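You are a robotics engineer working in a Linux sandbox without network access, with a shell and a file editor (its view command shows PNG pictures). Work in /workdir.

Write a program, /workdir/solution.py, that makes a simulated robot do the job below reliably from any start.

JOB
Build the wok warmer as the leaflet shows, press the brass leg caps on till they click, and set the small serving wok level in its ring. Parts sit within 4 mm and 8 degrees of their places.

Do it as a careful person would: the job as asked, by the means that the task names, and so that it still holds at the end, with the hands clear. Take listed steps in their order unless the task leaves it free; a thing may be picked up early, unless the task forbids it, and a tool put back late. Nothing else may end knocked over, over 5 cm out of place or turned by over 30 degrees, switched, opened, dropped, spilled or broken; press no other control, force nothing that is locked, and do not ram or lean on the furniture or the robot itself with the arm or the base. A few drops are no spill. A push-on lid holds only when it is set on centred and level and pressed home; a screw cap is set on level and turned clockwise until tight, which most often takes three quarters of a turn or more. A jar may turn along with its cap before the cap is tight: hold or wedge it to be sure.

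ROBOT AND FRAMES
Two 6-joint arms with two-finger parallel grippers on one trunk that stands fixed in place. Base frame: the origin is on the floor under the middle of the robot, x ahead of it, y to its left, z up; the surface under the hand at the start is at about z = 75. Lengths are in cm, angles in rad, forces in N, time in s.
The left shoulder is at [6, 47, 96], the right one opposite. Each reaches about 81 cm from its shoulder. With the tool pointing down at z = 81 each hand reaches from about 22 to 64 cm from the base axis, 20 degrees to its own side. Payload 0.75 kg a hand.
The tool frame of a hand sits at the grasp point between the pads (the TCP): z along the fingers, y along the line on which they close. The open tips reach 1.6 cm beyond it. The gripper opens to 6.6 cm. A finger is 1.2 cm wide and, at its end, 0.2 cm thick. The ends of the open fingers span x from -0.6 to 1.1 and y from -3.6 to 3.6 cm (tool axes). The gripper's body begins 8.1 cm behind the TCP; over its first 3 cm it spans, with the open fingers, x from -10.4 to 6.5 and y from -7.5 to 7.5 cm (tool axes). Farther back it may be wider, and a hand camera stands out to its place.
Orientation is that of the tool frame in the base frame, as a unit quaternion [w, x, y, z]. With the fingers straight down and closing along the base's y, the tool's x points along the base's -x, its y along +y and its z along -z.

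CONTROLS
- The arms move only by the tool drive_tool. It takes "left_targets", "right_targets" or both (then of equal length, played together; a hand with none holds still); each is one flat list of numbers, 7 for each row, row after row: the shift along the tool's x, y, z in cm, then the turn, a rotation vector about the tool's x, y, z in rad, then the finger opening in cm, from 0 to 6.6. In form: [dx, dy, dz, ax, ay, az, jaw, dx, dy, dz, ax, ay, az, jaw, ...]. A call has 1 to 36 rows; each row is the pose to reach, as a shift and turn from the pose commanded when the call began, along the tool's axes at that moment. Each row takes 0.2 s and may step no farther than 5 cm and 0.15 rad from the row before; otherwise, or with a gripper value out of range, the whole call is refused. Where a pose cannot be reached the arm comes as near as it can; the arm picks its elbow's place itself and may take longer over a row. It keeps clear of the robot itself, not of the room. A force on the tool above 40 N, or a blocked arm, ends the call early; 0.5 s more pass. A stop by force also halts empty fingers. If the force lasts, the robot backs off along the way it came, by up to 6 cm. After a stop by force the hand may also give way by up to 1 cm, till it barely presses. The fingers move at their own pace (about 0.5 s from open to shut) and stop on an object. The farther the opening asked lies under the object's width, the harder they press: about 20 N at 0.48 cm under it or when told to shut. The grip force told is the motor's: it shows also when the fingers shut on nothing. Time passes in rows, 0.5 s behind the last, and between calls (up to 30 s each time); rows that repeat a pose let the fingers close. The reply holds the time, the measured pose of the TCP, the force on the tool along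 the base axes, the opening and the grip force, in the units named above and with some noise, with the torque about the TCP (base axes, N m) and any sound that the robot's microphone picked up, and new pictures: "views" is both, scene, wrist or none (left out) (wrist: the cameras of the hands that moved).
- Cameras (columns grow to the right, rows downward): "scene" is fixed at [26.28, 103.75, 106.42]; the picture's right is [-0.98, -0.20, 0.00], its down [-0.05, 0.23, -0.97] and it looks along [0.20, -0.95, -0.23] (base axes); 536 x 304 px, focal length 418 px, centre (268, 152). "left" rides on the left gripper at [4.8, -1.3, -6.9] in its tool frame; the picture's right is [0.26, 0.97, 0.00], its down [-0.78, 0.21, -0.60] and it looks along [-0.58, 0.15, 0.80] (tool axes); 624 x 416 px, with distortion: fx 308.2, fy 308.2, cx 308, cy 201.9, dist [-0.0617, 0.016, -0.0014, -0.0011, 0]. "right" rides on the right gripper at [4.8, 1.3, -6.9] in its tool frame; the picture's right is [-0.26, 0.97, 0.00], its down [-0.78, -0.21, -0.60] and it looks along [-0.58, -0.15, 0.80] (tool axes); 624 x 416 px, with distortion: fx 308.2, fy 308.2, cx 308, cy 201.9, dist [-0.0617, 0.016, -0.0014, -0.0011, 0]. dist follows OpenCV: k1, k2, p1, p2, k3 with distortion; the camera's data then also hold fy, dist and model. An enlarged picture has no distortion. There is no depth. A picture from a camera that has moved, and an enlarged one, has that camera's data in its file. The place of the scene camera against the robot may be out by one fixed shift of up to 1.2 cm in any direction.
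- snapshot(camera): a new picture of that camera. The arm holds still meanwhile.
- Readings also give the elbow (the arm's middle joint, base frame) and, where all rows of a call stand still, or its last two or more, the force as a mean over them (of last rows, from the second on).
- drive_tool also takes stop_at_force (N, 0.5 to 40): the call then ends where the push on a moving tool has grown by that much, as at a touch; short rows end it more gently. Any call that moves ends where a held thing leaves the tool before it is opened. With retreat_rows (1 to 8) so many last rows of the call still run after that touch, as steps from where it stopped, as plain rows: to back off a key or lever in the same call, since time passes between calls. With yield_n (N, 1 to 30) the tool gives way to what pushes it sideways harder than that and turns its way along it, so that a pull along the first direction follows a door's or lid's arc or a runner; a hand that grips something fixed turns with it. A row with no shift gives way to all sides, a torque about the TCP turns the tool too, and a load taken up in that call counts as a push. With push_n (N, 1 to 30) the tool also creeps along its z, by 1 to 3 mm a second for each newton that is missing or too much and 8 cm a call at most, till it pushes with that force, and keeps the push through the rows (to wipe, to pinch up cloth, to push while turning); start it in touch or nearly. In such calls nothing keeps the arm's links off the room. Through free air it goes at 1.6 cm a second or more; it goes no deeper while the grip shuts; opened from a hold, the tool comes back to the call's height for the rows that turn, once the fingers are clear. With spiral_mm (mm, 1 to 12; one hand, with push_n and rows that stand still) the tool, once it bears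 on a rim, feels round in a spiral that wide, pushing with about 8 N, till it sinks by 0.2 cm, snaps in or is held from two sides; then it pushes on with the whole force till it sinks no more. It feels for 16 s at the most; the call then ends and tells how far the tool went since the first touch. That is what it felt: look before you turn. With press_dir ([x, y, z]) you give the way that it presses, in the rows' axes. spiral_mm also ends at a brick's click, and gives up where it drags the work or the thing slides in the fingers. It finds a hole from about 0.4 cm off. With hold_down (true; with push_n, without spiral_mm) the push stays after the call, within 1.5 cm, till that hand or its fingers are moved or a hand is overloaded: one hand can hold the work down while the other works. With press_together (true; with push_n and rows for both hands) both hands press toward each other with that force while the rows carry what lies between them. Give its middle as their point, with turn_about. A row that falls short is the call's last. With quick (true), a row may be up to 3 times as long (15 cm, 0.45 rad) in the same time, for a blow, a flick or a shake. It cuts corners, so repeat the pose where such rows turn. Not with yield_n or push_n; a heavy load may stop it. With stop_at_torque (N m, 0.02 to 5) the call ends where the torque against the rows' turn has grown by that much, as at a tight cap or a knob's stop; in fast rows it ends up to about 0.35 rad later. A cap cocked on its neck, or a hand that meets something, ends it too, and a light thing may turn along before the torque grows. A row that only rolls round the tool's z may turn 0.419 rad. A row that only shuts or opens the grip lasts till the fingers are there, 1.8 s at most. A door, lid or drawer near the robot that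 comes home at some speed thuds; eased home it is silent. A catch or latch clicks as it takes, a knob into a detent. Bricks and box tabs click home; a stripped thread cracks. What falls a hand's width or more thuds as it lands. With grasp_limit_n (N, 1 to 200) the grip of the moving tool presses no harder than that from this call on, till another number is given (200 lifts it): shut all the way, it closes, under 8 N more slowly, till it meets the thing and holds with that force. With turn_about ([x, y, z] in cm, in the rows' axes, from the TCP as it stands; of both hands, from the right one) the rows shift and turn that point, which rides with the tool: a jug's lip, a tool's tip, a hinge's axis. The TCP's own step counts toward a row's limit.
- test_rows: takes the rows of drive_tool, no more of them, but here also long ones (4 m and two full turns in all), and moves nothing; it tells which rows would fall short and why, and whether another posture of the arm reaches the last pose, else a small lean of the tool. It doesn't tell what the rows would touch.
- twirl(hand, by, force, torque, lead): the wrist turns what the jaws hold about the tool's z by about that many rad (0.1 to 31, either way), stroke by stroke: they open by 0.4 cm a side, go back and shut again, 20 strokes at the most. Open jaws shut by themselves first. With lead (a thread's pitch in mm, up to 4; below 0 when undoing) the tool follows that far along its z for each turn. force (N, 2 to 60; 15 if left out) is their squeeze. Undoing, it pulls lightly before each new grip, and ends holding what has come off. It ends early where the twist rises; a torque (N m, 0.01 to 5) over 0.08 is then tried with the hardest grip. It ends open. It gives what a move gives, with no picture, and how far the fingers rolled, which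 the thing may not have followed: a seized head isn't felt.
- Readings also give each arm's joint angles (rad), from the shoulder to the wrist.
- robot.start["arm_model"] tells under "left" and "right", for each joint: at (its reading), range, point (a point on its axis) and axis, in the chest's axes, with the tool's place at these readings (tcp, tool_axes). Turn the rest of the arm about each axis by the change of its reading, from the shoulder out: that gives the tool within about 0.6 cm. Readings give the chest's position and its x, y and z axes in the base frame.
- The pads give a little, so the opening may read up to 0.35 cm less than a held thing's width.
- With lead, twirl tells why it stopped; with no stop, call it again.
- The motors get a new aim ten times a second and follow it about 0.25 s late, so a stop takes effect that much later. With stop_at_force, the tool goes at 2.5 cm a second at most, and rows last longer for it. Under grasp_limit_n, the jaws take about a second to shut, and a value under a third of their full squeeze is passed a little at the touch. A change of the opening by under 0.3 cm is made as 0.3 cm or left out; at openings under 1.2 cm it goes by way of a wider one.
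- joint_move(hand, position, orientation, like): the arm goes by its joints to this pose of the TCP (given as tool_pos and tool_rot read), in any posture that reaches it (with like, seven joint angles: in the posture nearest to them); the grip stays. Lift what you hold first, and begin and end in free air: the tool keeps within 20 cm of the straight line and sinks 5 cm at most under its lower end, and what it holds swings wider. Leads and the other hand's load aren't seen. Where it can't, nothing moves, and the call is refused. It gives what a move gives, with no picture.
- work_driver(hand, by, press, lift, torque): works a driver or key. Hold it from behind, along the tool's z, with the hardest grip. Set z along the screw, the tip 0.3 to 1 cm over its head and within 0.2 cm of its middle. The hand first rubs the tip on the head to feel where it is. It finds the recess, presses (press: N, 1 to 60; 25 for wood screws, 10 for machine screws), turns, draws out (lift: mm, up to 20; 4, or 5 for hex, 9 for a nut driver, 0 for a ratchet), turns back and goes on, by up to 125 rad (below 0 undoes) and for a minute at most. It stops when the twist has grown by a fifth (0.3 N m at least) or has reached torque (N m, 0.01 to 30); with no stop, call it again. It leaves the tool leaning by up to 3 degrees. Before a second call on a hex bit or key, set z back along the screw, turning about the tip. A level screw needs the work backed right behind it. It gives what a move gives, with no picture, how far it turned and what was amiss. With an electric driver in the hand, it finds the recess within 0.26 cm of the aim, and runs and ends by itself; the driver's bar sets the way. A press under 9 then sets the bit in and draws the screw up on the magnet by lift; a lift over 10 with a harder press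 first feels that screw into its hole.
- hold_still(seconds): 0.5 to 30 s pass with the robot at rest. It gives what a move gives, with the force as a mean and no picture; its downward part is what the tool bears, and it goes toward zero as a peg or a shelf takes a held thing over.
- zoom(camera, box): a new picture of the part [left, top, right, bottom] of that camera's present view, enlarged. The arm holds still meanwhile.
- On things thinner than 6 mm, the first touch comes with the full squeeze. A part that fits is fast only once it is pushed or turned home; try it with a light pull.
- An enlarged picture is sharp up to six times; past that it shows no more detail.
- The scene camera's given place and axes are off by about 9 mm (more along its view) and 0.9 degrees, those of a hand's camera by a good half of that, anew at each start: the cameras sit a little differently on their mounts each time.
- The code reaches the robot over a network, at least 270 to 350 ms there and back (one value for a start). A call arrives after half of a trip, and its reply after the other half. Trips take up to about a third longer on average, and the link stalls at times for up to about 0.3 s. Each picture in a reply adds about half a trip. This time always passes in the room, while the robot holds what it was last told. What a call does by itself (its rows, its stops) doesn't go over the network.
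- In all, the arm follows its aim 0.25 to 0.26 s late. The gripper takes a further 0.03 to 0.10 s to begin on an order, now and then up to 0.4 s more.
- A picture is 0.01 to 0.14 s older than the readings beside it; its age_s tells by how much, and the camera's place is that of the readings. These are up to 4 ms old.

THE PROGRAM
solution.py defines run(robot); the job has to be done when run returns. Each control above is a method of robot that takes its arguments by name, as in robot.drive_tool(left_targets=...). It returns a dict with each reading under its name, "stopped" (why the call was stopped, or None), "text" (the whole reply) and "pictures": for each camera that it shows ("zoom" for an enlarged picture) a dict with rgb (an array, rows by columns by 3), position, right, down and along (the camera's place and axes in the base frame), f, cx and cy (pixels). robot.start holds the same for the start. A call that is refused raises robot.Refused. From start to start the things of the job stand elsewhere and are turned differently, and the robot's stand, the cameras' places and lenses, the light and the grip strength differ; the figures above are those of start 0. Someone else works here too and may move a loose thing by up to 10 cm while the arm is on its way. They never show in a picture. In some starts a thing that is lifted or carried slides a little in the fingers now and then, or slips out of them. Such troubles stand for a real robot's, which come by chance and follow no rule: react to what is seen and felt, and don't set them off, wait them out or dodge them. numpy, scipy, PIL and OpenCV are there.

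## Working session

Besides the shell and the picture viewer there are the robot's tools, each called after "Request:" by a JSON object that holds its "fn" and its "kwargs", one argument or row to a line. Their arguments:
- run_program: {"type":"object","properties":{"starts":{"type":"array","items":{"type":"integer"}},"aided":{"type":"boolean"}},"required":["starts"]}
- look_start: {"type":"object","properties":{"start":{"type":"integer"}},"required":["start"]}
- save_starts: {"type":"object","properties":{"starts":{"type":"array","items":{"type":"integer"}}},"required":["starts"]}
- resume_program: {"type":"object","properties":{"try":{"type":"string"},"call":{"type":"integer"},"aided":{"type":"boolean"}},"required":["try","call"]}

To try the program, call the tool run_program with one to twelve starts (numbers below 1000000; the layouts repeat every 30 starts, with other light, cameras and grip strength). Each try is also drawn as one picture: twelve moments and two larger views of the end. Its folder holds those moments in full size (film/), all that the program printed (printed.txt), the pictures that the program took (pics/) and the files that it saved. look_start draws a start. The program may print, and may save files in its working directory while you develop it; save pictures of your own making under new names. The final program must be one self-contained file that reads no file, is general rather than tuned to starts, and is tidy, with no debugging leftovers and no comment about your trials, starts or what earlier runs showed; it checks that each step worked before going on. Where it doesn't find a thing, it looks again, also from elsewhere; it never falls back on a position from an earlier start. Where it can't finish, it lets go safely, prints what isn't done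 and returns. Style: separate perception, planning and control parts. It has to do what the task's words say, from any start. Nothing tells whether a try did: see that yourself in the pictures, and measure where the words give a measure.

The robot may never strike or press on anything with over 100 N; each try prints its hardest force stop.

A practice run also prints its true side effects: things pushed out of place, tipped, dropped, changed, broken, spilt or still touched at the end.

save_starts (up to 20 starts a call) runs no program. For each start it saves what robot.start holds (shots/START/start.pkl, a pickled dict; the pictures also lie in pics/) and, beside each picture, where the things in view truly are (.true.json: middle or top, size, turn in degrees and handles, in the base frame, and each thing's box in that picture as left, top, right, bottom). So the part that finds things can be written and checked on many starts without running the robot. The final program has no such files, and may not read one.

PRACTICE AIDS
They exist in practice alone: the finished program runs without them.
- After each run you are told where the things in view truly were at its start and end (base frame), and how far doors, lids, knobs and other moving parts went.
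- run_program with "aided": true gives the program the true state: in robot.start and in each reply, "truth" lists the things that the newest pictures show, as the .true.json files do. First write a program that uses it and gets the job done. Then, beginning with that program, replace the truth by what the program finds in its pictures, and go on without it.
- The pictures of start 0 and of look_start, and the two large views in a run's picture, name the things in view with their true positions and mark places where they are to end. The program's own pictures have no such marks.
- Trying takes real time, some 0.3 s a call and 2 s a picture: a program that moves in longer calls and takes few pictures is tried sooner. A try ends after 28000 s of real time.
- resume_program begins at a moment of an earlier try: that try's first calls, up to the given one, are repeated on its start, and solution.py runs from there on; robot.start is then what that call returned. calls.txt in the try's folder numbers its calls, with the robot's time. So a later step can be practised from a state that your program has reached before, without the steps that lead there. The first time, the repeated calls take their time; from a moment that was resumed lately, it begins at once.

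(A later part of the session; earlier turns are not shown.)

```bash
cd /workdir && ls -la src dev && wc -l src/*.py && cat src/00_header.py src/10_geometry.py src/20_kinematics.py src/30_solids.py
```

```text
dev:
total 72936
drwxr-xr-x 2 agent agent     4096 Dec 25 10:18 .
drwxr-xr-x 8 agent agent     4096 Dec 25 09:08 ..
-rw-r--r-- 1 agent agent     1145 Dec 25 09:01 a2.py
-rw-r--r-- 1 agent agent     2028 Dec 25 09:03 a3.py
-rw-r--r-- 1 agent agent     1052 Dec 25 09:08 a4.py
-rw-r--r-- 1 agent agent     1072 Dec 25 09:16 a5.py
-rw-r--r-- 1 agent agent      535 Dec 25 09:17 a6.py
-rw-r--r-- 1 agent agent      448 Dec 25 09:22 a7.py
-rw-r--r-- 1 agent agent      661 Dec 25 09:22 a8.py
-rw-r--r-- 1 agent agent      442 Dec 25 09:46 a9.py
-rw-r--r-- 1 agent agent      598 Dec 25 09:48 c1.py
-rw-r--r-- 1 agent agent      352 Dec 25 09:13 cal19.py
-rw-r--r-- 1 agent agent    57110 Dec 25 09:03 cal_006_start19.pkl
-rw-r--r-- 1 agent agent  3225728 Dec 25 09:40 carve.npy
-rw-r--r-- 1 agent agent     1882 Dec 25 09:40 carve.py
-rw-r--r-- 1 agent agent     5096 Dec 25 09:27 ctl1.py
-rw-r--r-- 1 agent agent     1707 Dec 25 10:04 data.py
-rw-r--r-- 1 agent agent     1469 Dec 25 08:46 e1.py
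-rw-r--r-- 1 agent agent     1616 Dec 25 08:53 e2.py
-rw-r--r-- 1 agent agent     1931 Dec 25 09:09 e3.py
-rw-r--r-- 1 agent agent     3122 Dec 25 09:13 e4.py
-rw-r--r-- 1 agent agent     1460 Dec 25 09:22 e5.py
-rw-r--r-- 1 agent agent     4575 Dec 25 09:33 e6.py
-rw-r--r-- 1 agent agent     1771 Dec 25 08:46 exp_base.py
-rw-r--r-- 1 agent agent      586 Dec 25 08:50 g1.py
-rw-r--r-- 1 agent agent     3290 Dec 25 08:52 g2.py
-rw-r--r-- 1 agent agent     2369 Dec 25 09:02 g3.py
-rw-r--r-- 1 agent agent     1139 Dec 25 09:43 h1.py
-rw-r--r-- 1 agent agent      303 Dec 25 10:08 hdr.py
-rw-r--r-- 1 agent agent     1181 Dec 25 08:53 kin0.py
-rw-r--r-- 1 agent agent      834 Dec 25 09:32 layouts.py
-rw-r--r-- 1 agent agent     3278 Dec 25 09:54 lib.py
-rw-r--r-- 1 agent agent   117942 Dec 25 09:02 mask_left.png
-rw-r--r-- 1 agent agent   126551 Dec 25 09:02 mask_right.png
-rw-r--r-- 1 agent agent      345 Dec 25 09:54 mk.py
-rwxr-xr-x 1 agent agent      121 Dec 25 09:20 mk.sh
-rw-r--r-- 1 agent agent     1328 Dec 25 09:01 plot.py
-rw-r--r-- 1 agent agent     1425 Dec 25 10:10 reach.py
-rw-r--r-- 1 agent agent      780 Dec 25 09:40 rect8.py
-rw-r--r-- 1 agent agent     1041 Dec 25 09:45 s1.py
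-rw-r--r-- 1 agent agent 17854928 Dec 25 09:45 shape_cap.pkl
-rw-r--r-- 1 agent agent 11654748 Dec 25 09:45 shape_collar.pkl
-rw-r--r-- 1 agent agent 17854928 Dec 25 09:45 shape_holder.pkl
-rw-r--r-- 1 agent agent 11654748 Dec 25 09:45 shape_leg.pkl
-rw-r--r-- 1 agent agent 11654748 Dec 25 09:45 shape_plate.pkl
-rw-r--r-- 1 agent agent      604 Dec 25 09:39 sheet.py
-rw-r--r-- 1 agent agent     2128 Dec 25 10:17 sv.py
-rw-r--r-- 1 agent agent     1244 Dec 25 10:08 sw1.py
-rw-r--r-- 1 agent agent      495 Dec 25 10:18 sw2.py
-rw-r--r-- 1 agent agent     1392 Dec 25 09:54 t1.py
-rw-r--r-- 1 agent agent     3148 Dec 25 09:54 tail.py
-rw-r--r-- 1 agent agent     1878 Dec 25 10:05 tune.py
-rw-r--r-- 1 agent agent     1326 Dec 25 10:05 tune2.py
-rw-r--r-- 1 agent agent     1410 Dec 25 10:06 tune3.py
-rw-r--r-- 1 agent agent      216 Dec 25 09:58 v1.py
-rw-r--r-- 1 agent agent      490 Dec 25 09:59 v2.py
-rw-r--r-- 1 agent agent      439 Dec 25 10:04 v3.py
-rw-r--r-- 1 agent agent      639 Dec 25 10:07 v4.py
-rw-r--r-- 1 agent agent     3041 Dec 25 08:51 vis0.py
-rw-r--r-- 1 agent agent   112080 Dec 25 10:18 world_18.pkl
-rw-r--r-- 1 agent agent   138768 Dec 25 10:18 world_21.pkl

src:
total 116
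drwxr-xr-x 2 agent agent  4096 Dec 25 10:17 .
drwxr-xr-x 8 agent agent  4096 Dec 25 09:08 ..
-rw-r--r-- 1 agent agent   299 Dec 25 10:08 00_header.py
-rw-r--r-- 1 agent agent  4241 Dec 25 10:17 10_geometry.py
-rw-r--r-- 1 agent agent  5884 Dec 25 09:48 20_kinematics.py
-rw-r--r-- 1 agent agent  6313 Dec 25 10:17 30_solids.py
-rw-r--r-- 1 agent agent 10145 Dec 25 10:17 40_shapes.py
-rw-r--r-- 1 agent agent  8803 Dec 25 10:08 50_vision.py
-rw-r--r-- 1 agent agent  2202 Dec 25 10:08 52_search.py
-rw-r--r-- 1 agent agent  6361 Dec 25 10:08 55_calibration.py
-rw-r--r-- 1 agent agent  6127 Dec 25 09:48 60_control.py
-rw-r--r-- 1 agent agent  7979 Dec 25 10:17 70_world.py
-rw-r--r-- 1 agent agent  4702 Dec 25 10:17 72_grips.py
-rw-r--r-- 1 agent agent  7211 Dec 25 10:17 74_planner.py
-rw-r--r-- 1 agent agent  9967 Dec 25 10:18 75_scout.py
    9 src/00_header.py
  143 src/10_geometry.py
  115 src/20_kinematics.py
  123 src/30_solids.py
  219 src/40_shapes.py
  166 src/50_vision.py
   37 src/52_search.py
  143 src/55_calibration.py
  130 src/60_control.py
  188 src/70_world.py
   86 src/72_grips.py
  146 src/74_planner.py
  173 src/75_scout.py
 1678 total
"""Builds the wok warmer as its leaflet shows, presses the leg caps on and sets the wok in its ring."""

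from dataclasses import dataclass
from functools import cached_property

import cv2
import numpy as np
from scipy.spatial import ConvexHull, cKDTree
from scipy.spatial.transform import Rotation
# ----------------------------------------------------------------------------
# Geometry: poses are 4 x 4 matrices, lengths in cm, angles in rad
# ----------------------------------------------------------------------------

UP = np.array([0.0, 0.0, 1.0])


def unit(v):
    v = np.asarray(v, float)
    return v / (np.linalg.norm(v, axis=-1, keepdims=True) + 1e-12)


def wrap(angle, period=2 * np.pi):
    return (angle + period / 2) % period - period / 2


def heading(angle):
    return np.array([np.cos(angle), np.sin(angle), 0.0])


def azimuth(v):
    return np.arctan2(v[1], v[0])


def angle_between(a, b):
    return np.arccos(np.clip(unit(a) @ unit(b), -1, 1))


def pose(position=(0, 0, 0), rotation=None):
    T = np.eye(4)
    T[:3, 3] = position
    if rotation is not None:
        T[:3, :3] = rotation
    return T


def shift(x=0.0, y=0.0, z=0.0):
    return pose((x, y, z))


def turn(vector):
    return pose(rotation=cv2.Rodrigues(np.asarray(vector, float))[0])


def turn_x(a):
    c, s = np.cos(a), np.sin(a)
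    return np.array([[1, 0, 0, 0], [0, c, -s, 0], [0, s, c, 0], [0, 0, 0, 1.0]])


def turn_y(a):
    c, s = np.cos(a), np.sin(a)
    return np.array([[c, 0, s, 0], [0, 1, 0, 0], [-s, 0, c, 0], [0, 0, 0, 1.0]])


def turn_z(a):
    c, s = np.cos(a), np.sin(a)
    return np.array([[c, -s, 0, 0], [s, c, 0, 0], [0, 0, 1, 0], [0, 0, 0, 1.0]])


def rotation_vector(T):
    return Rotation.from_matrix(T[:3, :3]).as_rotvec()


def inverse(T):
    return pose(-T[:3, :3].T @ T[:3, 3], T[:3, :3].T)


def apply(T, points):
    """The points moved by a pose, or by each of an array of poses."""
    return np.asarray(points) @ np.swapaxes(T[..., :3, :3], -1, -2) + (T[:3, 3] if T.ndim == 2 else T[..., None, :3, 3])


def twisted(T, twist):
    """T shifted by twist[:3] and turned about its own origin by twist[3:], in base axes."""
    return pose(T[:3, 3] + twist[:3], turn(twist[3:])[:3, :3] @ T[:3, :3])


def difference(T, origin):
    """The twist that takes `origin` to T."""
    return np.r_[T[:3, 3] - origin[:3, 3], rotation_vector(T @ inverse(origin))]


def level_distance(a, b):
    return np.linalg.norm(np.asarray(a)[..., :2] - np.asarray(b)[..., :2], axis=-1)


def turns_about_z(count):
    return np.array([turn_z(2 * np.pi * k / count) for k in range(count)])


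def raised(T, height):
    return shift(z=height) @ T


def frame(position, z_axis, x_hint=(1.0, 0.0, 0.0)):
    """The pose with this z axis whose x axis lies nearest to the hint."""
    z = unit(z_axis)
    y = np.cross(z, x_hint)
    y = unit(y if np.linalg.norm(y) > 1e-6 else np.cross(z, (0.0, 1.0, 0.0)))
    return pose(position, np.stack([np.cross(y, z), y, z], 1))


def tilt_of(T):
    return angle_between(T[:3, 2], UP)


def yaw_of(T):
    return azimuth(T[:3, 0])


def tool_pose(position, facing, pitch=0.0):
    """A hand that points down, its camera looking toward `facing`, its tips swung ahead by `pitch`."""
    return pose(position) @ turn_z(facing) @ turn_y(np.pi - pitch)


def transfer(origin, point):
    """The matrix that restates a twist about `origin` as one about `point`."""
    A = np.eye(6)
    A[:3, 3:] = np.cross(np.eye(3), np.asarray(point) - origin).T
    return A


def freedom(shifts, turns, axes=np.eye(4), pivot=None, origin=None):
    """Six twists of one standard deviation each, along and about `axes`; the turns go about `pivot`."""
    A = np.kron(np.eye(2), axes[:3, :3]) * np.r_[np.broadcast_to(shifts, 3), np.broadcast_to(turns, 3)]
    return A if pivot is None else transfer(pivot, origin) @ A


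def circle(radius, count, centre=(0.0, 0.0, 0.0)):
    """Points of a level circle, with their tangents and outward normals."""
    angles = (np.arange(count) + 0.5) * 2 * np.pi / count
    outward = np.stack([np.cos(angles), np.sin(angles), 0 * angles], 1)
    return centre + radius * outward, np.cross(UP, outward), outward


def segment(a, b, count):
    """Points of a straight line, with their tangents."""
    a, b = np.asarray(a, float), np.asarray(b, float)
    return a + (b - a) * ((np.arange(count) + 0.5) / count)[:, None], np.tile(unit(b - a), (count, 1))


def grid(*axes):
    return np.stack(np.meshgrid(*axes, indexing="ij"), -1).reshape(-1, len(axes)).astype(float)
# ----------------------------------------------------------------------------
# Kinematics of one arm, and its calibration
# ----------------------------------------------------------------------------

class Kinematics:
    """Nominal chain of an arm plus the errors found by calibration.

    `errors` holds six joint offsets, a twist of the camera on the hand and a
    twist of the whole arm about the middle of the work area.
    """

    UPPER, ELBOW_OFFSET, FOREARM, HAND = 30.0, 5.955, 30.0, 19.97
    WORK_CENTRE = np.array([42.0, 0.0, 78.0])
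    ERROR_SPREAD = np.array([0.02, 0.015, 0.015, 0.05, 0.04, 0.04,
                             0.4, 0.4, 0.4, 0.012, 0.012, 0.012,
                             0.6, 0.6, 0.6, 0.006, 0.006, 0.006])

    def __init__(self, side, start):
        model = start["arm_model"][side]
        self.sign = 1 if side == "right" else -1
        self.shoulder = np.array(model["point"][1]) + np.round(start["chest position"])
        self.low, self.high = np.delete(np.array(model["range"]), 2, 0).T
        self.side = side
        self.given_mount = inverse(given_tool_pose(start, side)) @ given_camera_pose(start["pictures"][side])
        self.set_errors(np.zeros(18))

    def set_errors(self, errors):
        self.errors = np.array(errors, float)
        self.offsets = self.errors[:6]
        self.mount = twisted(self.given_mount, self.errors[6:12])
        centre = pose(self.WORK_CENTRE)
        self.placing = twisted(centre, self.errors[12:]) @ inverse(centre)

    def links(self, q):
        """The nominal frames behind each of the six joints."""
        s = self.sign
        waist = pose(self.shoulder) @ turn_z(s * q[0])
        upper = waist @ turn_y(q[1])
        fore = upper @ shift(self.ELBOW_OFFSET, 0, self.UPPER) @ turn_y(q[2])
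        rolled = fore @ shift(z=self.FOREARM) @ turn_z(s * q[3])
        bent = rolled @ turn_y(q[4])
        return waist, upper, fore, rolled, bent, bent @ turn_z(s * q[5])

    def forward(self, q):
        return self.links(q)[-1] @ shift(z=self.HAND)

    def jacobian(self, q, point):
        """Motion of a point of the hand and turn of the hand for each joint (6 x 6)."""
        links = self.links(q)
        axes = np.array([T[:3, 1] if k in (1, 2, 4) else self.sign * T[:3, 2] for k, T in enumerate(links)])
        origins = np.array([T[:3, 3] for T in links])
        return np.vstack([np.cross(axes, point - origins).T, axes.T])

    def backward(self, T):
        """Nominal joint angles (elbow up) for tool poses T (..., 4, 4); NaN beyond full stretch."""
        R = T[..., :3, :3]
        wrist = T[..., :3, 3] - self.HAND * R[..., 2] - self.shoulder
        x, y, z = wrist[..., 0], wrist[..., 1], wrist[..., 2]
        upper, crank = np.hypot(self.UPPER, self.ELBOW_OFFSET), np.arctan2(self.ELBOW_OFFSET, self.UPPER)
        cosine = (x * x + y * y + z * z - upper ** 2 - self.FOREARM ** 2) / (2 * upper * self.FOREARM)
        bend = np.arccos(np.where(np.abs(cosine) < 1, cosine, np.nan))
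        waist = np.arctan2(y, x)
        lean = (np.arctan2(np.hypot(x, y), z) - crank
                - np.arctan2(self.FOREARM * np.sin(bend), upper + self.FOREARM * np.cos(bend)))
        cw, sw, cf, sf = np.cos(waist), np.sin(waist), np.cos(lean + bend + crank), np.sin(lean + bend + crank)
        forearm_axes = np.stack([np.stack([cw * cf, sw * cf, -sf], -1), np.stack([-sw, cw, 0 * cw], -1),
                                 np.stack([cw * sf, sw * sf, cf], -1)], -2)
        M = forearm_axes @ R
        return np.stack([self.sign * waist, lean, bend + crank,
                         self.sign * np.arctan2(M[..., 1, 2], M[..., 0, 2]),
                         np.arccos(np.clip(M[..., 2, 2], -1, 1)),
                         self.sign * np.arctan2(M[..., 2, 1], -M[..., 2, 0])], -1)

    def tool(self, q):
        """Where the hand truly is at these joint readings."""
        return self.placing @ self.forward(q + self.offsets)

    def camera(self, q):
        return self.tool(q) @ self.mount

    def joints(self, T):
        """The joint readings at which the hand truly is at T."""
        return self.backward(inverse(self.placing) @ T) - self.offsets

    def joints_of_reply(self, reply):
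        """Joint readings, sharpened with the finer reading of the tool's pose."""
        q = np.delete(reply[self.side + "_joint angles"], 2)
        T = self.forward(q)
        weights = np.repeat([1 / 0.01, 1 / 0.0006], 3)
        A = np.vstack([self.jacobian(q, T[:3, 3]) * weights[:, None], np.eye(6) / 0.0007])
        b = np.r_[difference(given_tool_pose(reply, self.side), T) * weights, np.zeros(6)]
        return q + np.linalg.lstsq(A, b, rcond=None)[0]

    def error_jacobian(self, q, point):
        """Motion of a point that rides with the camera, and its turn, for each of the errors (6 x 18)."""
        tool_axes = np.kron(np.eye(2), self.tool(q)[:3, :3])
        return np.hstack([self.jacobian(q + self.offsets, apply(inverse(self.placing), point)),
                          transfer(self.camera(q)[:3, 3], point) @ tool_axes, transfer(self.WORK_CENTRE, point)])

    def slack(self, T):
        """How far (rad) the poses T are from a joint's end or a singular posture; below 0 is out of reach."""
        q = self.joints(T)
        margins = np.concatenate([q - self.low, self.high - q, q[..., 2:3] - 0.3, q[..., 4:5] - 0.25,
                                  2.2 - np.abs(q[..., 3:4]), 1.45 - np.abs(q[..., :1]), 2.5 - q[..., 2:3]], -1)
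        return np.nan_to_num(margins.min(-1), nan=-1.0)


def given_camera_pose(picture):
    u, _, v = np.linalg.svd(np.array([picture["right"], picture["down"], picture["along"]], float).T)
    return pose(picture["position"], u @ v)


def given_tool_pose(reply, side):
    w, x, y, z = reply[side + "_tool_rot"]
    return pose(reply[side + "_tool_pos"], Rotation.from_quat([x, y, z, w]).as_matrix())
# ----------------------------------------------------------------------------
# Solids: what can be touched, and what hides other things from a camera
# ----------------------------------------------------------------------------

class Hull:
    """The convex solid round some corners."""

    def __init__(self, corners):
        self.corners = np.asarray(corners, float)
        bevels = unit([d for d in grid(*[(-1, 0, 1)] * 3) if 0 < np.abs(d).sum() < 3])
        normals = np.unique(np.vstack([ConvexHull(self.corners).equations[:, :3], bevels]).round(3) + 0.0, axis=0)
        self.normals, self.limits = normals, (self.corners @ normals.T).max(0)

    def distance(self, points):
        return (points @ self.normals.T - self.limits).max(-1)

    def hides(self, eye, points, margin=0.0):
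        at_eye = self.normals @ eye - self.limits - margin
        at_points = points @ self.normals.T - self.limits - margin
        crossing = at_eye / (at_eye - at_points + 1e-12)
        enters = np.where(at_eye > 0, np.where(at_points < 0, crossing, 2.0), 0.0).max(-1)
        leaves = np.where((at_eye <= 0) & (at_points > 0), crossing, 1.0).min(-1)
        return enters < leaves

    def surface(self, spacing):
        low, high = self.corners.min(0), self.corners.max(0)
        points = grid(*[np.linspace(a, b, int((b - a) / spacing) + 2) for a, b in zip(low, high)])
        return points[np.abs(self.distance(points)) < 0.01]


def box(x, y, z):
    return Hull(grid(x, y, z))


class Lathe:
    """A solid turned about z from a closed profile of (radius, height), listed anticlockwise."""

    def __init__(self, *profile):
        self.starts = np.array(profile, float)
        self.steps = np.roll(self.starts, -1, 0) - self.starts
        self.normals = unit(self.steps[:, ::-1] * (1, -1))

    def hides(self, eye, points, margin=0.0):
        rays = unit(eye - points)
        (r, z), (dr, dz) = self.starts.T, self.steps.T
        reach, slope = dz * r + dr * (points[:, 2:] - z), dr * rays[:, 2:]
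        a = dz ** 2 * (rays[:, :2] ** 2).sum(1, keepdims=True) - slope ** 2
        b = dz ** 2 * (points[:, :2] * rays[:, :2]).sum(1, keepdims=True) - reach * slope
        c = dz ** 2 * (points[:, :2] ** 2).sum(1, keepdims=True) - reach ** 2
        root = np.sqrt(np.maximum(b * b - a * c, 0))
        t = np.stack([-b - root, -b + root]) / np.where(np.abs(a) < 1e-12, 1e-12, a)
        hits = points[:, None] + t[..., None] * rays[:, None]
        offsets = np.stack([np.hypot(hits[..., 0], hits[..., 1]), hits[..., 2]], -1) - self.starts
        along = (offsets * self.steps).sum(-1) / (self.steps ** 2).sum(-1)
        on_face = (np.abs((offsets * self.normals).sum(-1)) < 1e-3) & (along >= 0) & (along <= 1)
        return (on_face & (t > 0.04) & (t < np.linalg.norm(eye - points, axis=1)[:, None])).any((0, 2))

    def surface(self, spacing):
        rings = [start + step * k for start, step in zip(self.starts, self.steps)
                 for k in np.linspace(0, 1, int(np.linalg.norm(step) / spacing) + 1, endpoint=False)]
        return np.vstack([circle(r, int(2 * np.pi * r / spacing) + 4, (0, 0, z))[0] for r, z in rings])

    def outline(self, eye, spacing):
        """Creases and contours as (points, tangents, outward normals, whether it is a contour)."""
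        found = []
        for k, ((r, z), (dr, dz), after) in enumerate(zip(self.starts, self.steps, self.normals)):
            before = self.normals[k - 1]
            if r > 0:
                points, tangents, outward = circle(r, max(int(2 * np.pi * r / spacing), 14), (0, 0, z))
                first, second = (n[0] * outward + n[1] * UP for n in (before, after))
                front = [((eye - points) * n).sum(1) > 0 for n in (first, second)]
                convex = before[0] * after[1] - before[1] * after[0] > 0
                contour = (front[0] != front[1]) & convex
                keep = contour | (front[0] & front[1] & (before @ after < 0.85))
                found.append([a[keep] for a in (points, tangents, unit(first + second), contour)])
            lever = after[0] * np.hypot(eye[0], eye[1])
            height = after @ (r, z - eye[2])
            if abs(height) < abs(lever) and r + dr / 2 > 0 and after[0] > 0:
                count = int(np.hypot(dr, dz) / spacing) + 1
                for side in (-1, 1):
                    outward = heading(azimuth(eye) + side * np.arccos(height / lever))
                    ends = r * outward + z * UP, (r + dr) * outward + (z + dz) * UP
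                    found.append([*segment(*ends, count), np.tile(after[0] * outward + after[1] * UP, (count, 1)),
                                  np.ones(count, bool)])
        points, tangents, normals, contour = (np.concatenate(a) for a in zip(*found))
        seen = ~self.hides(eye, points + 0.02 * normals)
        return points[seen], tangents[seen], normals[seen], contour[seen]


class Hand:
    """The gripper's shape in its tool frame. The middle of the fingertips is not quite on the tool's axis."""

    TIP_X, TIP_Z, WIDEST = 0.35, 1.63, 6.6
    FINGER = Hull(np.vstack([grid((-0.17, 0.87), (-0.07, 0.08), (TIP_Z,)), grid((-2.9, 2.0), (0.45, 2.2), (-3.3,)),
                             grid((-3.2, 3.0), (0.6, 2.7), (-4.8,)), grid((-2.2, 2.2), (0.6, 3.0), (-7.4,))]))
    BODY = (box((-2.2, 2.2), (-7.6, 7.6), (-9.9, -7.3)), box((-2.6, 2.6), (-2.6, 2.6), (-22.0, -9.9)),
            box((-10.5, -2.0), (-3.2, 3.2), (-13.6, -9.4)))
    CAMERA = box((2.0, 6.7), (-2.6, 2.6), (-9.4, -6.9))
    MIRROR = np.diag([1.0, -1.0, 1.0, 1.0])

    @classmethod
    def fingers(cls, opening):
        return [(side @ shift(y=opening / 2), cls.FINGER) for side in (np.eye(4), cls.MIRROR)]

    @classmethod
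    def solids(cls, opening):
        return cls.fingers(opening) + [(np.eye(4), hull) for hull in (*cls.BODY, cls.CAMERA)]

    @classmethod
    def corners(cls, opening):
        return np.vstack([apply(place, hull.corners) for place, hull in cls.solids(opening)])


def moved(T, solids):
    return [(T @ place, solid) for place, solid in solids]


def hidden(solids, eye, points, margin=0.0):
    result = np.zeros(len(points), bool)
    for place, solid in solids:
        back = inverse(place)
        result |= solid.hides(apply(back, eye), apply(back, points), margin)
    return result
```

```bash
cd /workdir && cat src/40_shapes.py src/50_vision.py
```

```text
# ----------------------------------------------------------------------------
# The parts' shapes. Each has its origin in the middle of its underside, z up
# ----------------------------------------------------------------------------

# Directions in (log red, log green, log blue) in which a material differs from its surroundings.
ANY = np.zeros(3)
DARK = -np.ones(3) / 3
BRASS = np.array([0.8, 0.0, -0.8])
BLUE = np.array([-0.6, 0.0, 0.6])
GREEN = np.array([-1.0, 1.0, 0.0])
WOOD = np.array([1.0, 0.0, -1.0])


def edges(points, tangents, outward, tint):
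    """Rows of 12 numbers: points of an edge, its direction, its outer side and the tint of its inner side."""
    return np.hstack([points, tangents, *(np.broadcast_to(a, points.shape) for a in (outward, tint))])


class Shape:
    """A rigid thing as cameras and hands meet it."""

    def __init__(self, name, solids, tint):
        self.name, self.solids, self.tint = name, solids, tint
        self.cloud = np.vstack([apply(place, solid.surface(0.45)) for place, solid in solids])
        self.height = self.cloud[:, 2].max()
        self.middle = np.array([0.0, 0.0, self.height / 2])
        self.size = np.linalg.norm(self.cloud - self.middle, axis=1).max()
        self.spacing = 0.1 + self.size / 25
        self.faint = 0.1 if tint.any() else 0.04  # a contrast that only half counts as an edge of it

    def resting(self, turned):
        """The shape turned like this, lying on z = 0 with its middle over the origin."""
        middle = apply(turned, self.middle)
        return shift(-middle[0], -middle[1], -apply(turned, self.cloud)[:, 2].min()) @ turned

    def lying(self, count=12):
        return [self.resting(turn_z(2 * np.pi * k / count) @ turn_x(np.pi / 2)) for k in range(count)]

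    def standing(self):
        return [np.eye(4)]

    def restings(self):
        """All ways in which it may come to rest."""
        return self.standing() + [self.resting(turn_x(np.pi))] + self.lying()


class Turned(Shape):
    def __init__(self, name, tint, *profile):
        self.body = Lathe(*profile)
        self.radius = self.body.starts[:, 0].max()
        super().__init__(name, [(np.eye(4), self.body)], tint)

    def outline(self, eye):
        points, tangents, normals, contour = self.body.outline(eye, self.spacing)
        return edges(points, tangents, normals, contour[:, None] * self.tint)


class Cell(Turned):
    DOT = 0.86

    def outline(self, eye):
        dot = edges(*circle(self.DOT, 16, (0, 0, self.height)), -BLUE)
        return np.vstack([super().outline(eye), dot[:len(dot) * int(eye[2] > self.height)]])


class Ring(Turned):
    HOLE = 0.42

    def standing(self):
        """Flat, or on battens."""
        return [shift(z=z) @ turn_z(a) for z in (0, 1.2) for a in np.arange(4) * np.pi / 8]

    restings = standing

    def outline(self, eye):
        face = self.height if eye[2] > self.height else 0.0
        holes = [edges(*circle(self.HOLE, 14, (x, y, face)), ANY) for x, y in Base.SOCKETS]
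        return np.vstack([super().outline(eye), *holes])


class Wok(Turned):
    """The handles lie along x."""

    HANDLE = np.array([[7.7, -2.2, 5.3], [10.55, -2.2, 6.0], [11.05, -1.7, 6.0],
                       [11.05, 1.7, 6.0], [10.55, 2.2, 6.0], [7.7, 2.2, 5.3]])
    WIRE = 0.23

    def standing(self):
        return [turn_z(a) for a in np.arange(10) * np.pi / 10]

    restings = standing

    def outline(self, eye):
        found = []
        for side in (-1, 1):
            for a, b in zip(self.HANDLE[:-1] * (side, 1, 1), self.HANDLE[1:] * (side, 1, 1)):
                points, tangents = segment(a, b, int(np.linalg.norm(b - a) / 0.4))
                across = unit(np.cross(tangents, eye - points))
                found += [edges(points + s * self.WIRE * across, tangents, s * across, ANY) for s in (-1, 1)]
        wires = np.vstack(found)
        return np.vstack([super().outline(eye), wires[~self.body.hides(eye, wires[:, :3])]])


class Plate(Shape):
    """It stands in the x-z plane."""

    HALF_WIDTH, HALF_THICK, HEIGHT, CORNER, HOLE = 3.5, 0.15, 5.6, 0.35, 0.3
    HOLES = grid((-2.0, 0.0, 2.0), (2.0, 3.6))

    def __init__(self):
        body = box((-self.HALF_WIDTH, self.HALF_WIDTH), (-self.HALF_THICK, self.HALF_THICK), (0, self.HEIGHT))
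        super().__init__("wind plate", [(np.eye(4), body)], GREEN)

    def restings(self):
        return self.lying(24)

    def outline(self, eye):
        near = np.array([0.0, np.copysign(self.HALF_THICK, eye[1]), 0.0])
        corners = np.array([(-1, 0, 0), (1, 0, 0), (1, 0, 1), (-1, 0, 1)]) * (self.HALF_WIDTH, 0, self.HEIGHT)
        found = []
        for a, b in zip(corners, np.roll(corners, -1, 0)):
            points, tangents = segment(a + self.CORNER * unit(b - a), b - self.CORNER * unit(b - a), 18)
            outward = np.cross(tangents[0], (0, 1, 0))
            if outward @ (eye - a) > 0:
                found += [edges(points - near, tangents, outward - unit(near), GREEN),
                          edges(points + near, tangents, outward + unit(near), ANY)]
            else:
                found.append(edges(points + near, tangents, outward, GREEN))
        for x, z in self.HOLES:
            points, tangents, outward = (a[:, [0, 2, 1]] for a in circle(self.HOLE, 10))
            sharp = (outward @ (eye - (x, 0, z)) > 0) & (abs(unit(eye - (x, 0, z))[1]) > 0.6)
            found.append(edges(points + near + (x, 0, z), tangents, outward, -GREEN)[sharp])
        return np.vstack(found)


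class Base(Shape):
    """The slots lie toward +x, +y and -x; the side toward -y is open."""

    RADIUS, FLOOR = 9.8, 1.0
    SOCKETS = grid((-5.515, 5.515), (-5.515, 5.515))
    SOCKET = (0.735, 1.125, FLOOR, 2.2)
    SEAT = (2.921, 3.282, FLOOR, 1.58)
    SLOTS = [turn_z(k * np.pi / 2) @ shift(5.8) @ turn_z(np.pi / 2) for k in range(3)]
    SLOT_LENGTH, SLOT_GAP, SLOT_WIDTH, SLOT_TOP = 3.89, 0.172, 0.534, 1.85

    def __init__(self, detailed=True):
        self.disc = Lathe((0, 0), (self.RADIUS, 0), (self.RADIUS, self.FLOOR), (0, self.FLOOR))
        wall = box((-self.SLOT_LENGTH, self.SLOT_LENGTH), (self.SLOT_GAP, self.SLOT_WIDTH), (self.FLOOR, self.SLOT_TOP))
        solids = [(np.eye(4), self.disc), (np.eye(4), tube(*self.SEAT))]
        solids += [(shift(x, y), tube(*self.SOCKET)) for x, y in self.SOCKETS]
        solids += [(slot @ turn_z(a), wall) for slot in self.SLOTS for a in (0, np.pi)]
        super().__init__("base", solids, DARK)
        found = []
        for centre, (inner, outer, _, top), count in [((0, 0), self.SEAT, 36)] + [(c, self.SOCKET, 14) for c in self.SOCKETS]:
            found += [edges(*circle(outer, count, (*centre, top)), -DARK), edges(*circle(inner, count, (*centre, top)), DARK)]
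        for slot in self.SLOTS:
            for offset, tint in ((self.SLOT_WIDTH, -DARK), (self.SLOT_GAP, DARK)):
                for side in (-1, 1):
                    ends = apply(slot, [(x, side * offset, self.SLOT_TOP) for x in (-3.2, 3.2)])
                    found.append(edges(*segment(*ends, 10), side * slot[:3, 1], tint))
        self.details = np.vstack(found) if detailed else np.zeros((0, 12))

    def outline(self, eye):
        points, tangents, outward = circle(self.RADIUS, 100)
        points[:, 2] = self.FLOOR * (((eye - points) * outward).sum(1) < 0)
        return np.vstack([edges(points, tangents, outward, DARK), self.details])


class Board(Shape):
    """A wooden board with racks on it; its length lies along x."""

    THICKNESS, RACK_TOP = 0.9, 2.1

    def __init__(self, name, length, width, racks):
        self.half = np.array([length, width]) / 2
        super().__init__(name, [(np.eye(4), box((-length / 2, length / 2), (-width / 2, width / 2), (0, self.THICKNESS)))]
                         + racks, WOOD)
        on_edge = (np.abs(self.cloud[:, :2]) > self.half - 0.01).any(1)
        self.cloud = self.cloud[self.cloud[:, 2] > self.THICKNESS + np.where(on_edge, -0.01, 0.01)]
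        self.solids = racks

    def standing(self):
        return [turn_z(a) for a in np.linspace(-0.18, 0.18, 7)]

    def outline(self, eye):
        corners = np.array([(-1, -1, 0), (1, -1, 0), (1, 1, 0), (-1, 1, 0)]) * (*self.half, 0)
        found = []
        for a, b in zip(corners, np.roll(corners, -1, 0)):
            points, tangents = segment(a, b, 30)
            outward = np.cross(tangents[0], UP)
            found.append(edges(points + UP * self.THICKNESS * (outward @ (eye - a) < 0), tangents, outward, WOOD))
        return np.vstack(found)


def rack(half_length, half_width):
    return box((-half_length, half_length), (-half_width, half_width), (Board.THICKNESS, Board.RACK_TOP))


def tube(inner, outer, bottom, top):
    return Lathe((inner, bottom), (outer, bottom), (outer, top), (inner, top))


BASE = Base()
RIM = Base(detailed=False)
PLATE = Plate()
HOLDER = Turned("burner holder", ANY, (0, 0), (2.75, 0), (2.85, 0.1), (2.85, 2.6), (2.71, 2.6), (2.57, 2.4), (2.57, 0.3), (0, 0.3))
CELL = Cell("fuel cell", BLUE, (0, 0), (2.4, 0), (2.5, 0.1), (2.5, 3.4), (0, 3.4))
COLLAR = Turned("flame collar", BRASS, (2.72, 0), (2.9, 0), (2.9, 1.05), (2.75, 1.2), (1.0, 1.2), (1.0, 0.9), (2.57, 0.9), (2.57, 0.15))
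LEG = Turned("leg", ANY, (0, 0), (0.62, 0), (0.7, 0.08), (0.7, 7.8), (0.35, 7.8), (0.35, 9.1), (0.15, 9.4), (0, 9.4))
CAP = Turned("leg cap", BRASS, (0.52, 0), (0.8, 0), (0.8, 1.05), (0.72, 1.24), (0.5, 1.33), (0, 1.35), (0, 1.1), (0.37, 1.1), (0.37, 0.15))
RING = Ring("wok ring", DARK, (5.24, 0), (8.9, 0), (8.9, 0.6), (5.24, 0.6))
WOK = Wok("wok", ANY, (0, 0), (2.85, 0), (5.38, 1.5), (6.65, 3.0), (7.65, 4.5), (8.3, 6.1), (8.03, 6.1), (7.4, 4.55),
          (6.45, 3.1), (5.18, 1.7), (2.85, 0.3), (0, 0.3))

PLATE_RACKS = [shift(5, y, Board.THICKNESS) for y in (-7, 0, 7)]
LEG_RACKS = [shift(14, y, Board.THICKNESS) for y in (-9, -3, 3, 9)]
PARTS_BOARD = Board("parts board", 35, 27, [(shift(*T[:2, 3]), rack(4.0, 0.6)) for T in PLATE_RACKS]
                    + [(T, tube(0.78, 1.15, 0, Board.RACK_TOP - Board.THICKNESS)) for T in LEG_RACKS])
WOK_BOARD = Board("wok board", 39, 25, [(shift(-10, y), rack(8.9, 0.5)) for y in (-3.2, 3.2)])
# ----------------------------------------------------------------------------
# Vision: pictures, and fitting a shape's edges to them
# ----------------------------------------------------------------------------

class View:
    """A picture with the true pose of its camera and the solids of the hands that may be in the way."""

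    def __init__(self, picture, camera, hands=(), margin=0.1):
        self.rgb = picture["rgb"]
        self.size = np.array(self.rgb.shape[1::-1])
        self.focal = picture["f"]
        self.centre = np.array([picture["cx"], picture["cy"]]) - 0.5
        self.distortion = np.array(picture.get("dist", np.zeros(5)), float)
        self.camera, self.hands, self.margin = camera, list(hands), margin
        self.blurs = {}

    @property
    def eye(self):
        return self.camera[:3, 3]

    def colours(self, blur=0.8):
        """Logarithms of red, green and blue."""
        if blur not in self.blurs:
            self.blurs[blur] = np.log(cv2.GaussianBlur(self.rgb.astype(np.float32), (0, 0), blur) + 20)
        return self.blurs[blur]

    def project(self, points):
        """Pixels of points; those beside or behind the camera land far outside the picture."""
        local = (points - self.eye) @ self.camera[:3, :3]
        depth = np.maximum(local[..., 2], 1e-3)
        x, y = np.clip(local[..., 0] / depth, -1.6, 1.6), np.clip(local[..., 1] / depth, -1.6, 1.6)
        k1, k2, p1, p2, _ = self.distortion
        rr = x * x + y * y
        radial = 1 + rr * (k1 + rr * k2)
        return self.centre + self.focal * np.stack([x * radial + 2 * p1 * x * y + p2 * (rr + 2 * x * x),
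                                                    y * radial + p1 * (rr + 2 * y * y) + 2 * p2 * x * y], -1)

    def rays(self, pixels):
        normalised = (np.asarray(pixels, float).reshape(-1, 1, 2) - self.centre) / self.focal
        xy = cv2.undistortPoints(normalised, np.eye(3), self.distortion)[:, 0]
        return unit(np.c_[xy, np.ones(len(xy))] @ self.camera[:3, :3].T)

    def on_level(self, pixels, height):
        rays = self.rays(pixels)
        return self.eye + rays * ((height - self.eye[2]) / np.minimum(rays[:, 2], -0.02))[:, None]

    def shows(self, points, solids=()):
        pixels = self.project(points)
        seen = ((pixels > 3) & (pixels < self.size - 4)).all(1)
        seen[seen] = ~hidden(self.hands, self.eye, points[seen], self.margin)
        seen[seen] = ~hidden(solids, self.eye, points[seen])
        return seen

    @cached_property
    def free_cells(self):
        """For cells of 4 x 4 pixels, with a border round them, whether no hand covers them."""
        width, height = self.size // 4
        far = self.eye + 45 * self.rays(grid(np.arange(height), np.arange(width))[:, ::-1] * 4 + 1.5)
        covered = hidden(self.hands, self.eye, far, self.margin).reshape(height, width).astype(np.uint8)
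        return np.pad(cv2.dilate(covered, np.ones((3, 3))) == 0, 1)

    def is_free(self, pixels):
        cells = np.clip(pixels / 4 + 1, 0, self.size // 4 + 1).astype(int)
        return self.free_cells[cells[..., 1], cells[..., 0]]


def sample(image, pixels):
    """Values of an image at a two-dimensional array of pixels."""
    return cv2.remap(image, pixels.astype(np.float32), None, cv2.INTER_LINEAR, borderMode=cv2.BORDER_REPLICATE)


class Outline:
    """The edge points of a shape at pose T that a view shows, and how they run in its picture."""

    def __init__(self, shape, T, view, solids=(), cropped=True):
        rows = shape.outline(apply(inverse(T), view.eye))
        self.offered = len(rows)
        if cropped:
            rows = rows[view.shows(apply(T, rows[:, :3]), solids)]
        self.points, self.tints = apply(T, rows[:, :3]), rows[:, 9:]
        tangents, outward = rows[:, 3:6] @ T[:3, :3].T, rows[:, 6:9] @ T[:3, :3].T
        self.pixels = view.project(self.points)
        slopes = np.stack([view.project(self.points + 0.01 * axis) - self.pixels for axis in np.eye(3)], -1) / 0.01
        self.along = unit(np.einsum("nij,nj->ni", slopes, tangents))
        self.across = self.along[:, ::-1] * (1, -1)
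        self.across *= np.where(np.einsum("ni,nij,nj->n", self.across, slopes, outward) < 0, -1, 1)[:, None]
        self.gradient = np.einsum("ni,nij->nj", self.across, slopes)


def contrast_of(change, tints):
    """How strongly changes of colour (points, samples, 3) speak for edges with these inner tints."""
    plain = np.hypot(change.mean(-1), 2 * change.std(-1))
    return np.where(tints.any(1)[:, None], np.einsum("nsc,nc->ns", change, tints), plain)


class Matches(Outline):
    """For each visible edge point of a shape, the strongest edges of a view that lie across from it."""

    STEPS = np.arange(-20, 21)
    KEPT, FAINT = 4, 0.012

    def __init__(self, shape, T, twists, spread, view, solids):
        super().__init__(shape, T, view, solids)
        self.by_twist = np.hstack([self.gradient, np.cross(self.points - T[:3, 3], self.gradient)])
        self.jacobian = self.by_twist @ twists
        self.doubt = spread * np.linalg.norm(self.jacobian, axis=1)
        self.tolerance = np.maximum(0.7, 0.02 * np.linalg.norm(self.gradient, axis=1))
        self.offsets = self.strengths = np.zeros((0, self.KEPT))
        if len(self.points):
            self.search(view)

    def search(self, view):
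        step = np.clip((2.5 * self.doubt + 2 * self.tolerance) / 19, 0.5, 4.0)
        blur = 0.8 * 2 ** int(np.log2(max(np.median(step) / 0.7, 1)))
        lines = self.pixels[:, None] + (step[:, None] * self.STEPS)[..., None] * self.across[:, None]
        colours = np.mean([sample(view.colours(blur), lines + k * blur * self.along[:, None]) for k in (-3, -1.5, 0, 1.5, 3)], 0)
        contrast = contrast_of((colours[:, :-2] - colours[:, 2:]) * (blur / 1.6 / step)[:, None, None], self.tints)
        before, middle, after = contrast[:, :-2], contrast[:, 1:-1], contrast[:, 2:]
        peaks = np.where((middle > before) & (middle >= after), np.maximum(middle, 0), 0)
        exact = self.STEPS[2:-2] + 0.5 * (before - after) / np.minimum(before - 2 * middle + after, -1e-9)
        nearness = np.exp(-0.5 * (step[:, None] * self.STEPS[2:-2] / (2 * self.doubt + 3 * self.tolerance)[:, None]) ** 2)
        best = np.argsort(-peaks * nearness, 1)[:, :self.KEPT]
        peaks = np.take_along_axis(peaks, best, 1)
        self.offsets = np.take_along_axis(np.clip(exact, -20, 20), best, 1) * step[:, None]
        self.strengths = peaks ** 2 / (peaks ** 2 + self.FAINT ** 2) * (0.7 + 0.3 * peaks / (peaks.max(1, keepdims=True) + 1e-9))


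@dataclass
class Fit:
    pose: np.ndarray
    support: float  # share of the visible edges that the pictures bear out
    seen: float  # share of the edges that the best view shows
    information: np.ndarray  # about a twist of the pose


def fit_shape(shape, views, guess, twists, solids=()):
    """The pose near `guess` at which the shape's edges meet those of the views.

    The columns of `twists` are the ways in which the guess may be off by one standard deviation;
    `solids` may hide the shape.
    """
    random = np.random.default_rng(0)
    count = twists.shape[1]
    state = np.zeros(count)
    for spread, tries in ((1.0, 40), (0.3, 16), (0.06, 4)):
        T = twisted(guess, twists @ state)
        moves = transfer(guess[:3, 3], T[:3, 3]) @ twists
        matches = [Matches(shape, T, moves, spread, view, solids) for view in views]
        J, doubt, tolerance, offsets, strengths, by_twist = (
            np.concatenate([getattr(m, name) for m in matches])
            for name in ("jacobian", "doubt", "tolerance", "offsets", "strengths", "by_twist"))
        if len(J) < 12:
            return Fit(guess, 0.0, 0.0, np.zeros((6, 6)))
        products = (J[:, :, None] * J[:, None]).reshape(len(J), -1)
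        steps = random.normal(size=(tries, count)) * spread * (np.arange(tries) > 0)[:, None]
        for softness in (0.45, 0.35, 0.25, 0.17, 0.1, 0.05, 0.02, 0, 0, 0):
            width = np.hypot(softness * doubt, tolerance)
            closeness = strengths * np.exp(-0.5 * ((offsets - (steps @ J.T)[..., None]) / width[:, None]) ** 2)
            weights = 0.3 * closeness / (closeness.sum(-1, keepdims=True) + 0.3) / width[:, None] ** 2
            normal = (weights.sum(-1) @ products).reshape(-1, count, count) + np.eye(count)
            steps = np.linalg.solve(normal, ((weights * offsets).sum(-1) @ J - state)[..., None])[..., 0]
        support = closeness.max(-1)
        best = np.argmax(0.3 * support.sum(1) - 0.5 * ((state + steps) ** 2).sum(1))
        state = state + steps[best]
    return Fit(twisted(guess, twists @ state), support[best].mean(), max(len(m.pixels) / m.offered for m in matches),
               by_twist.T @ (weights[best].sum(-1)[:, None] * by_twist))
```

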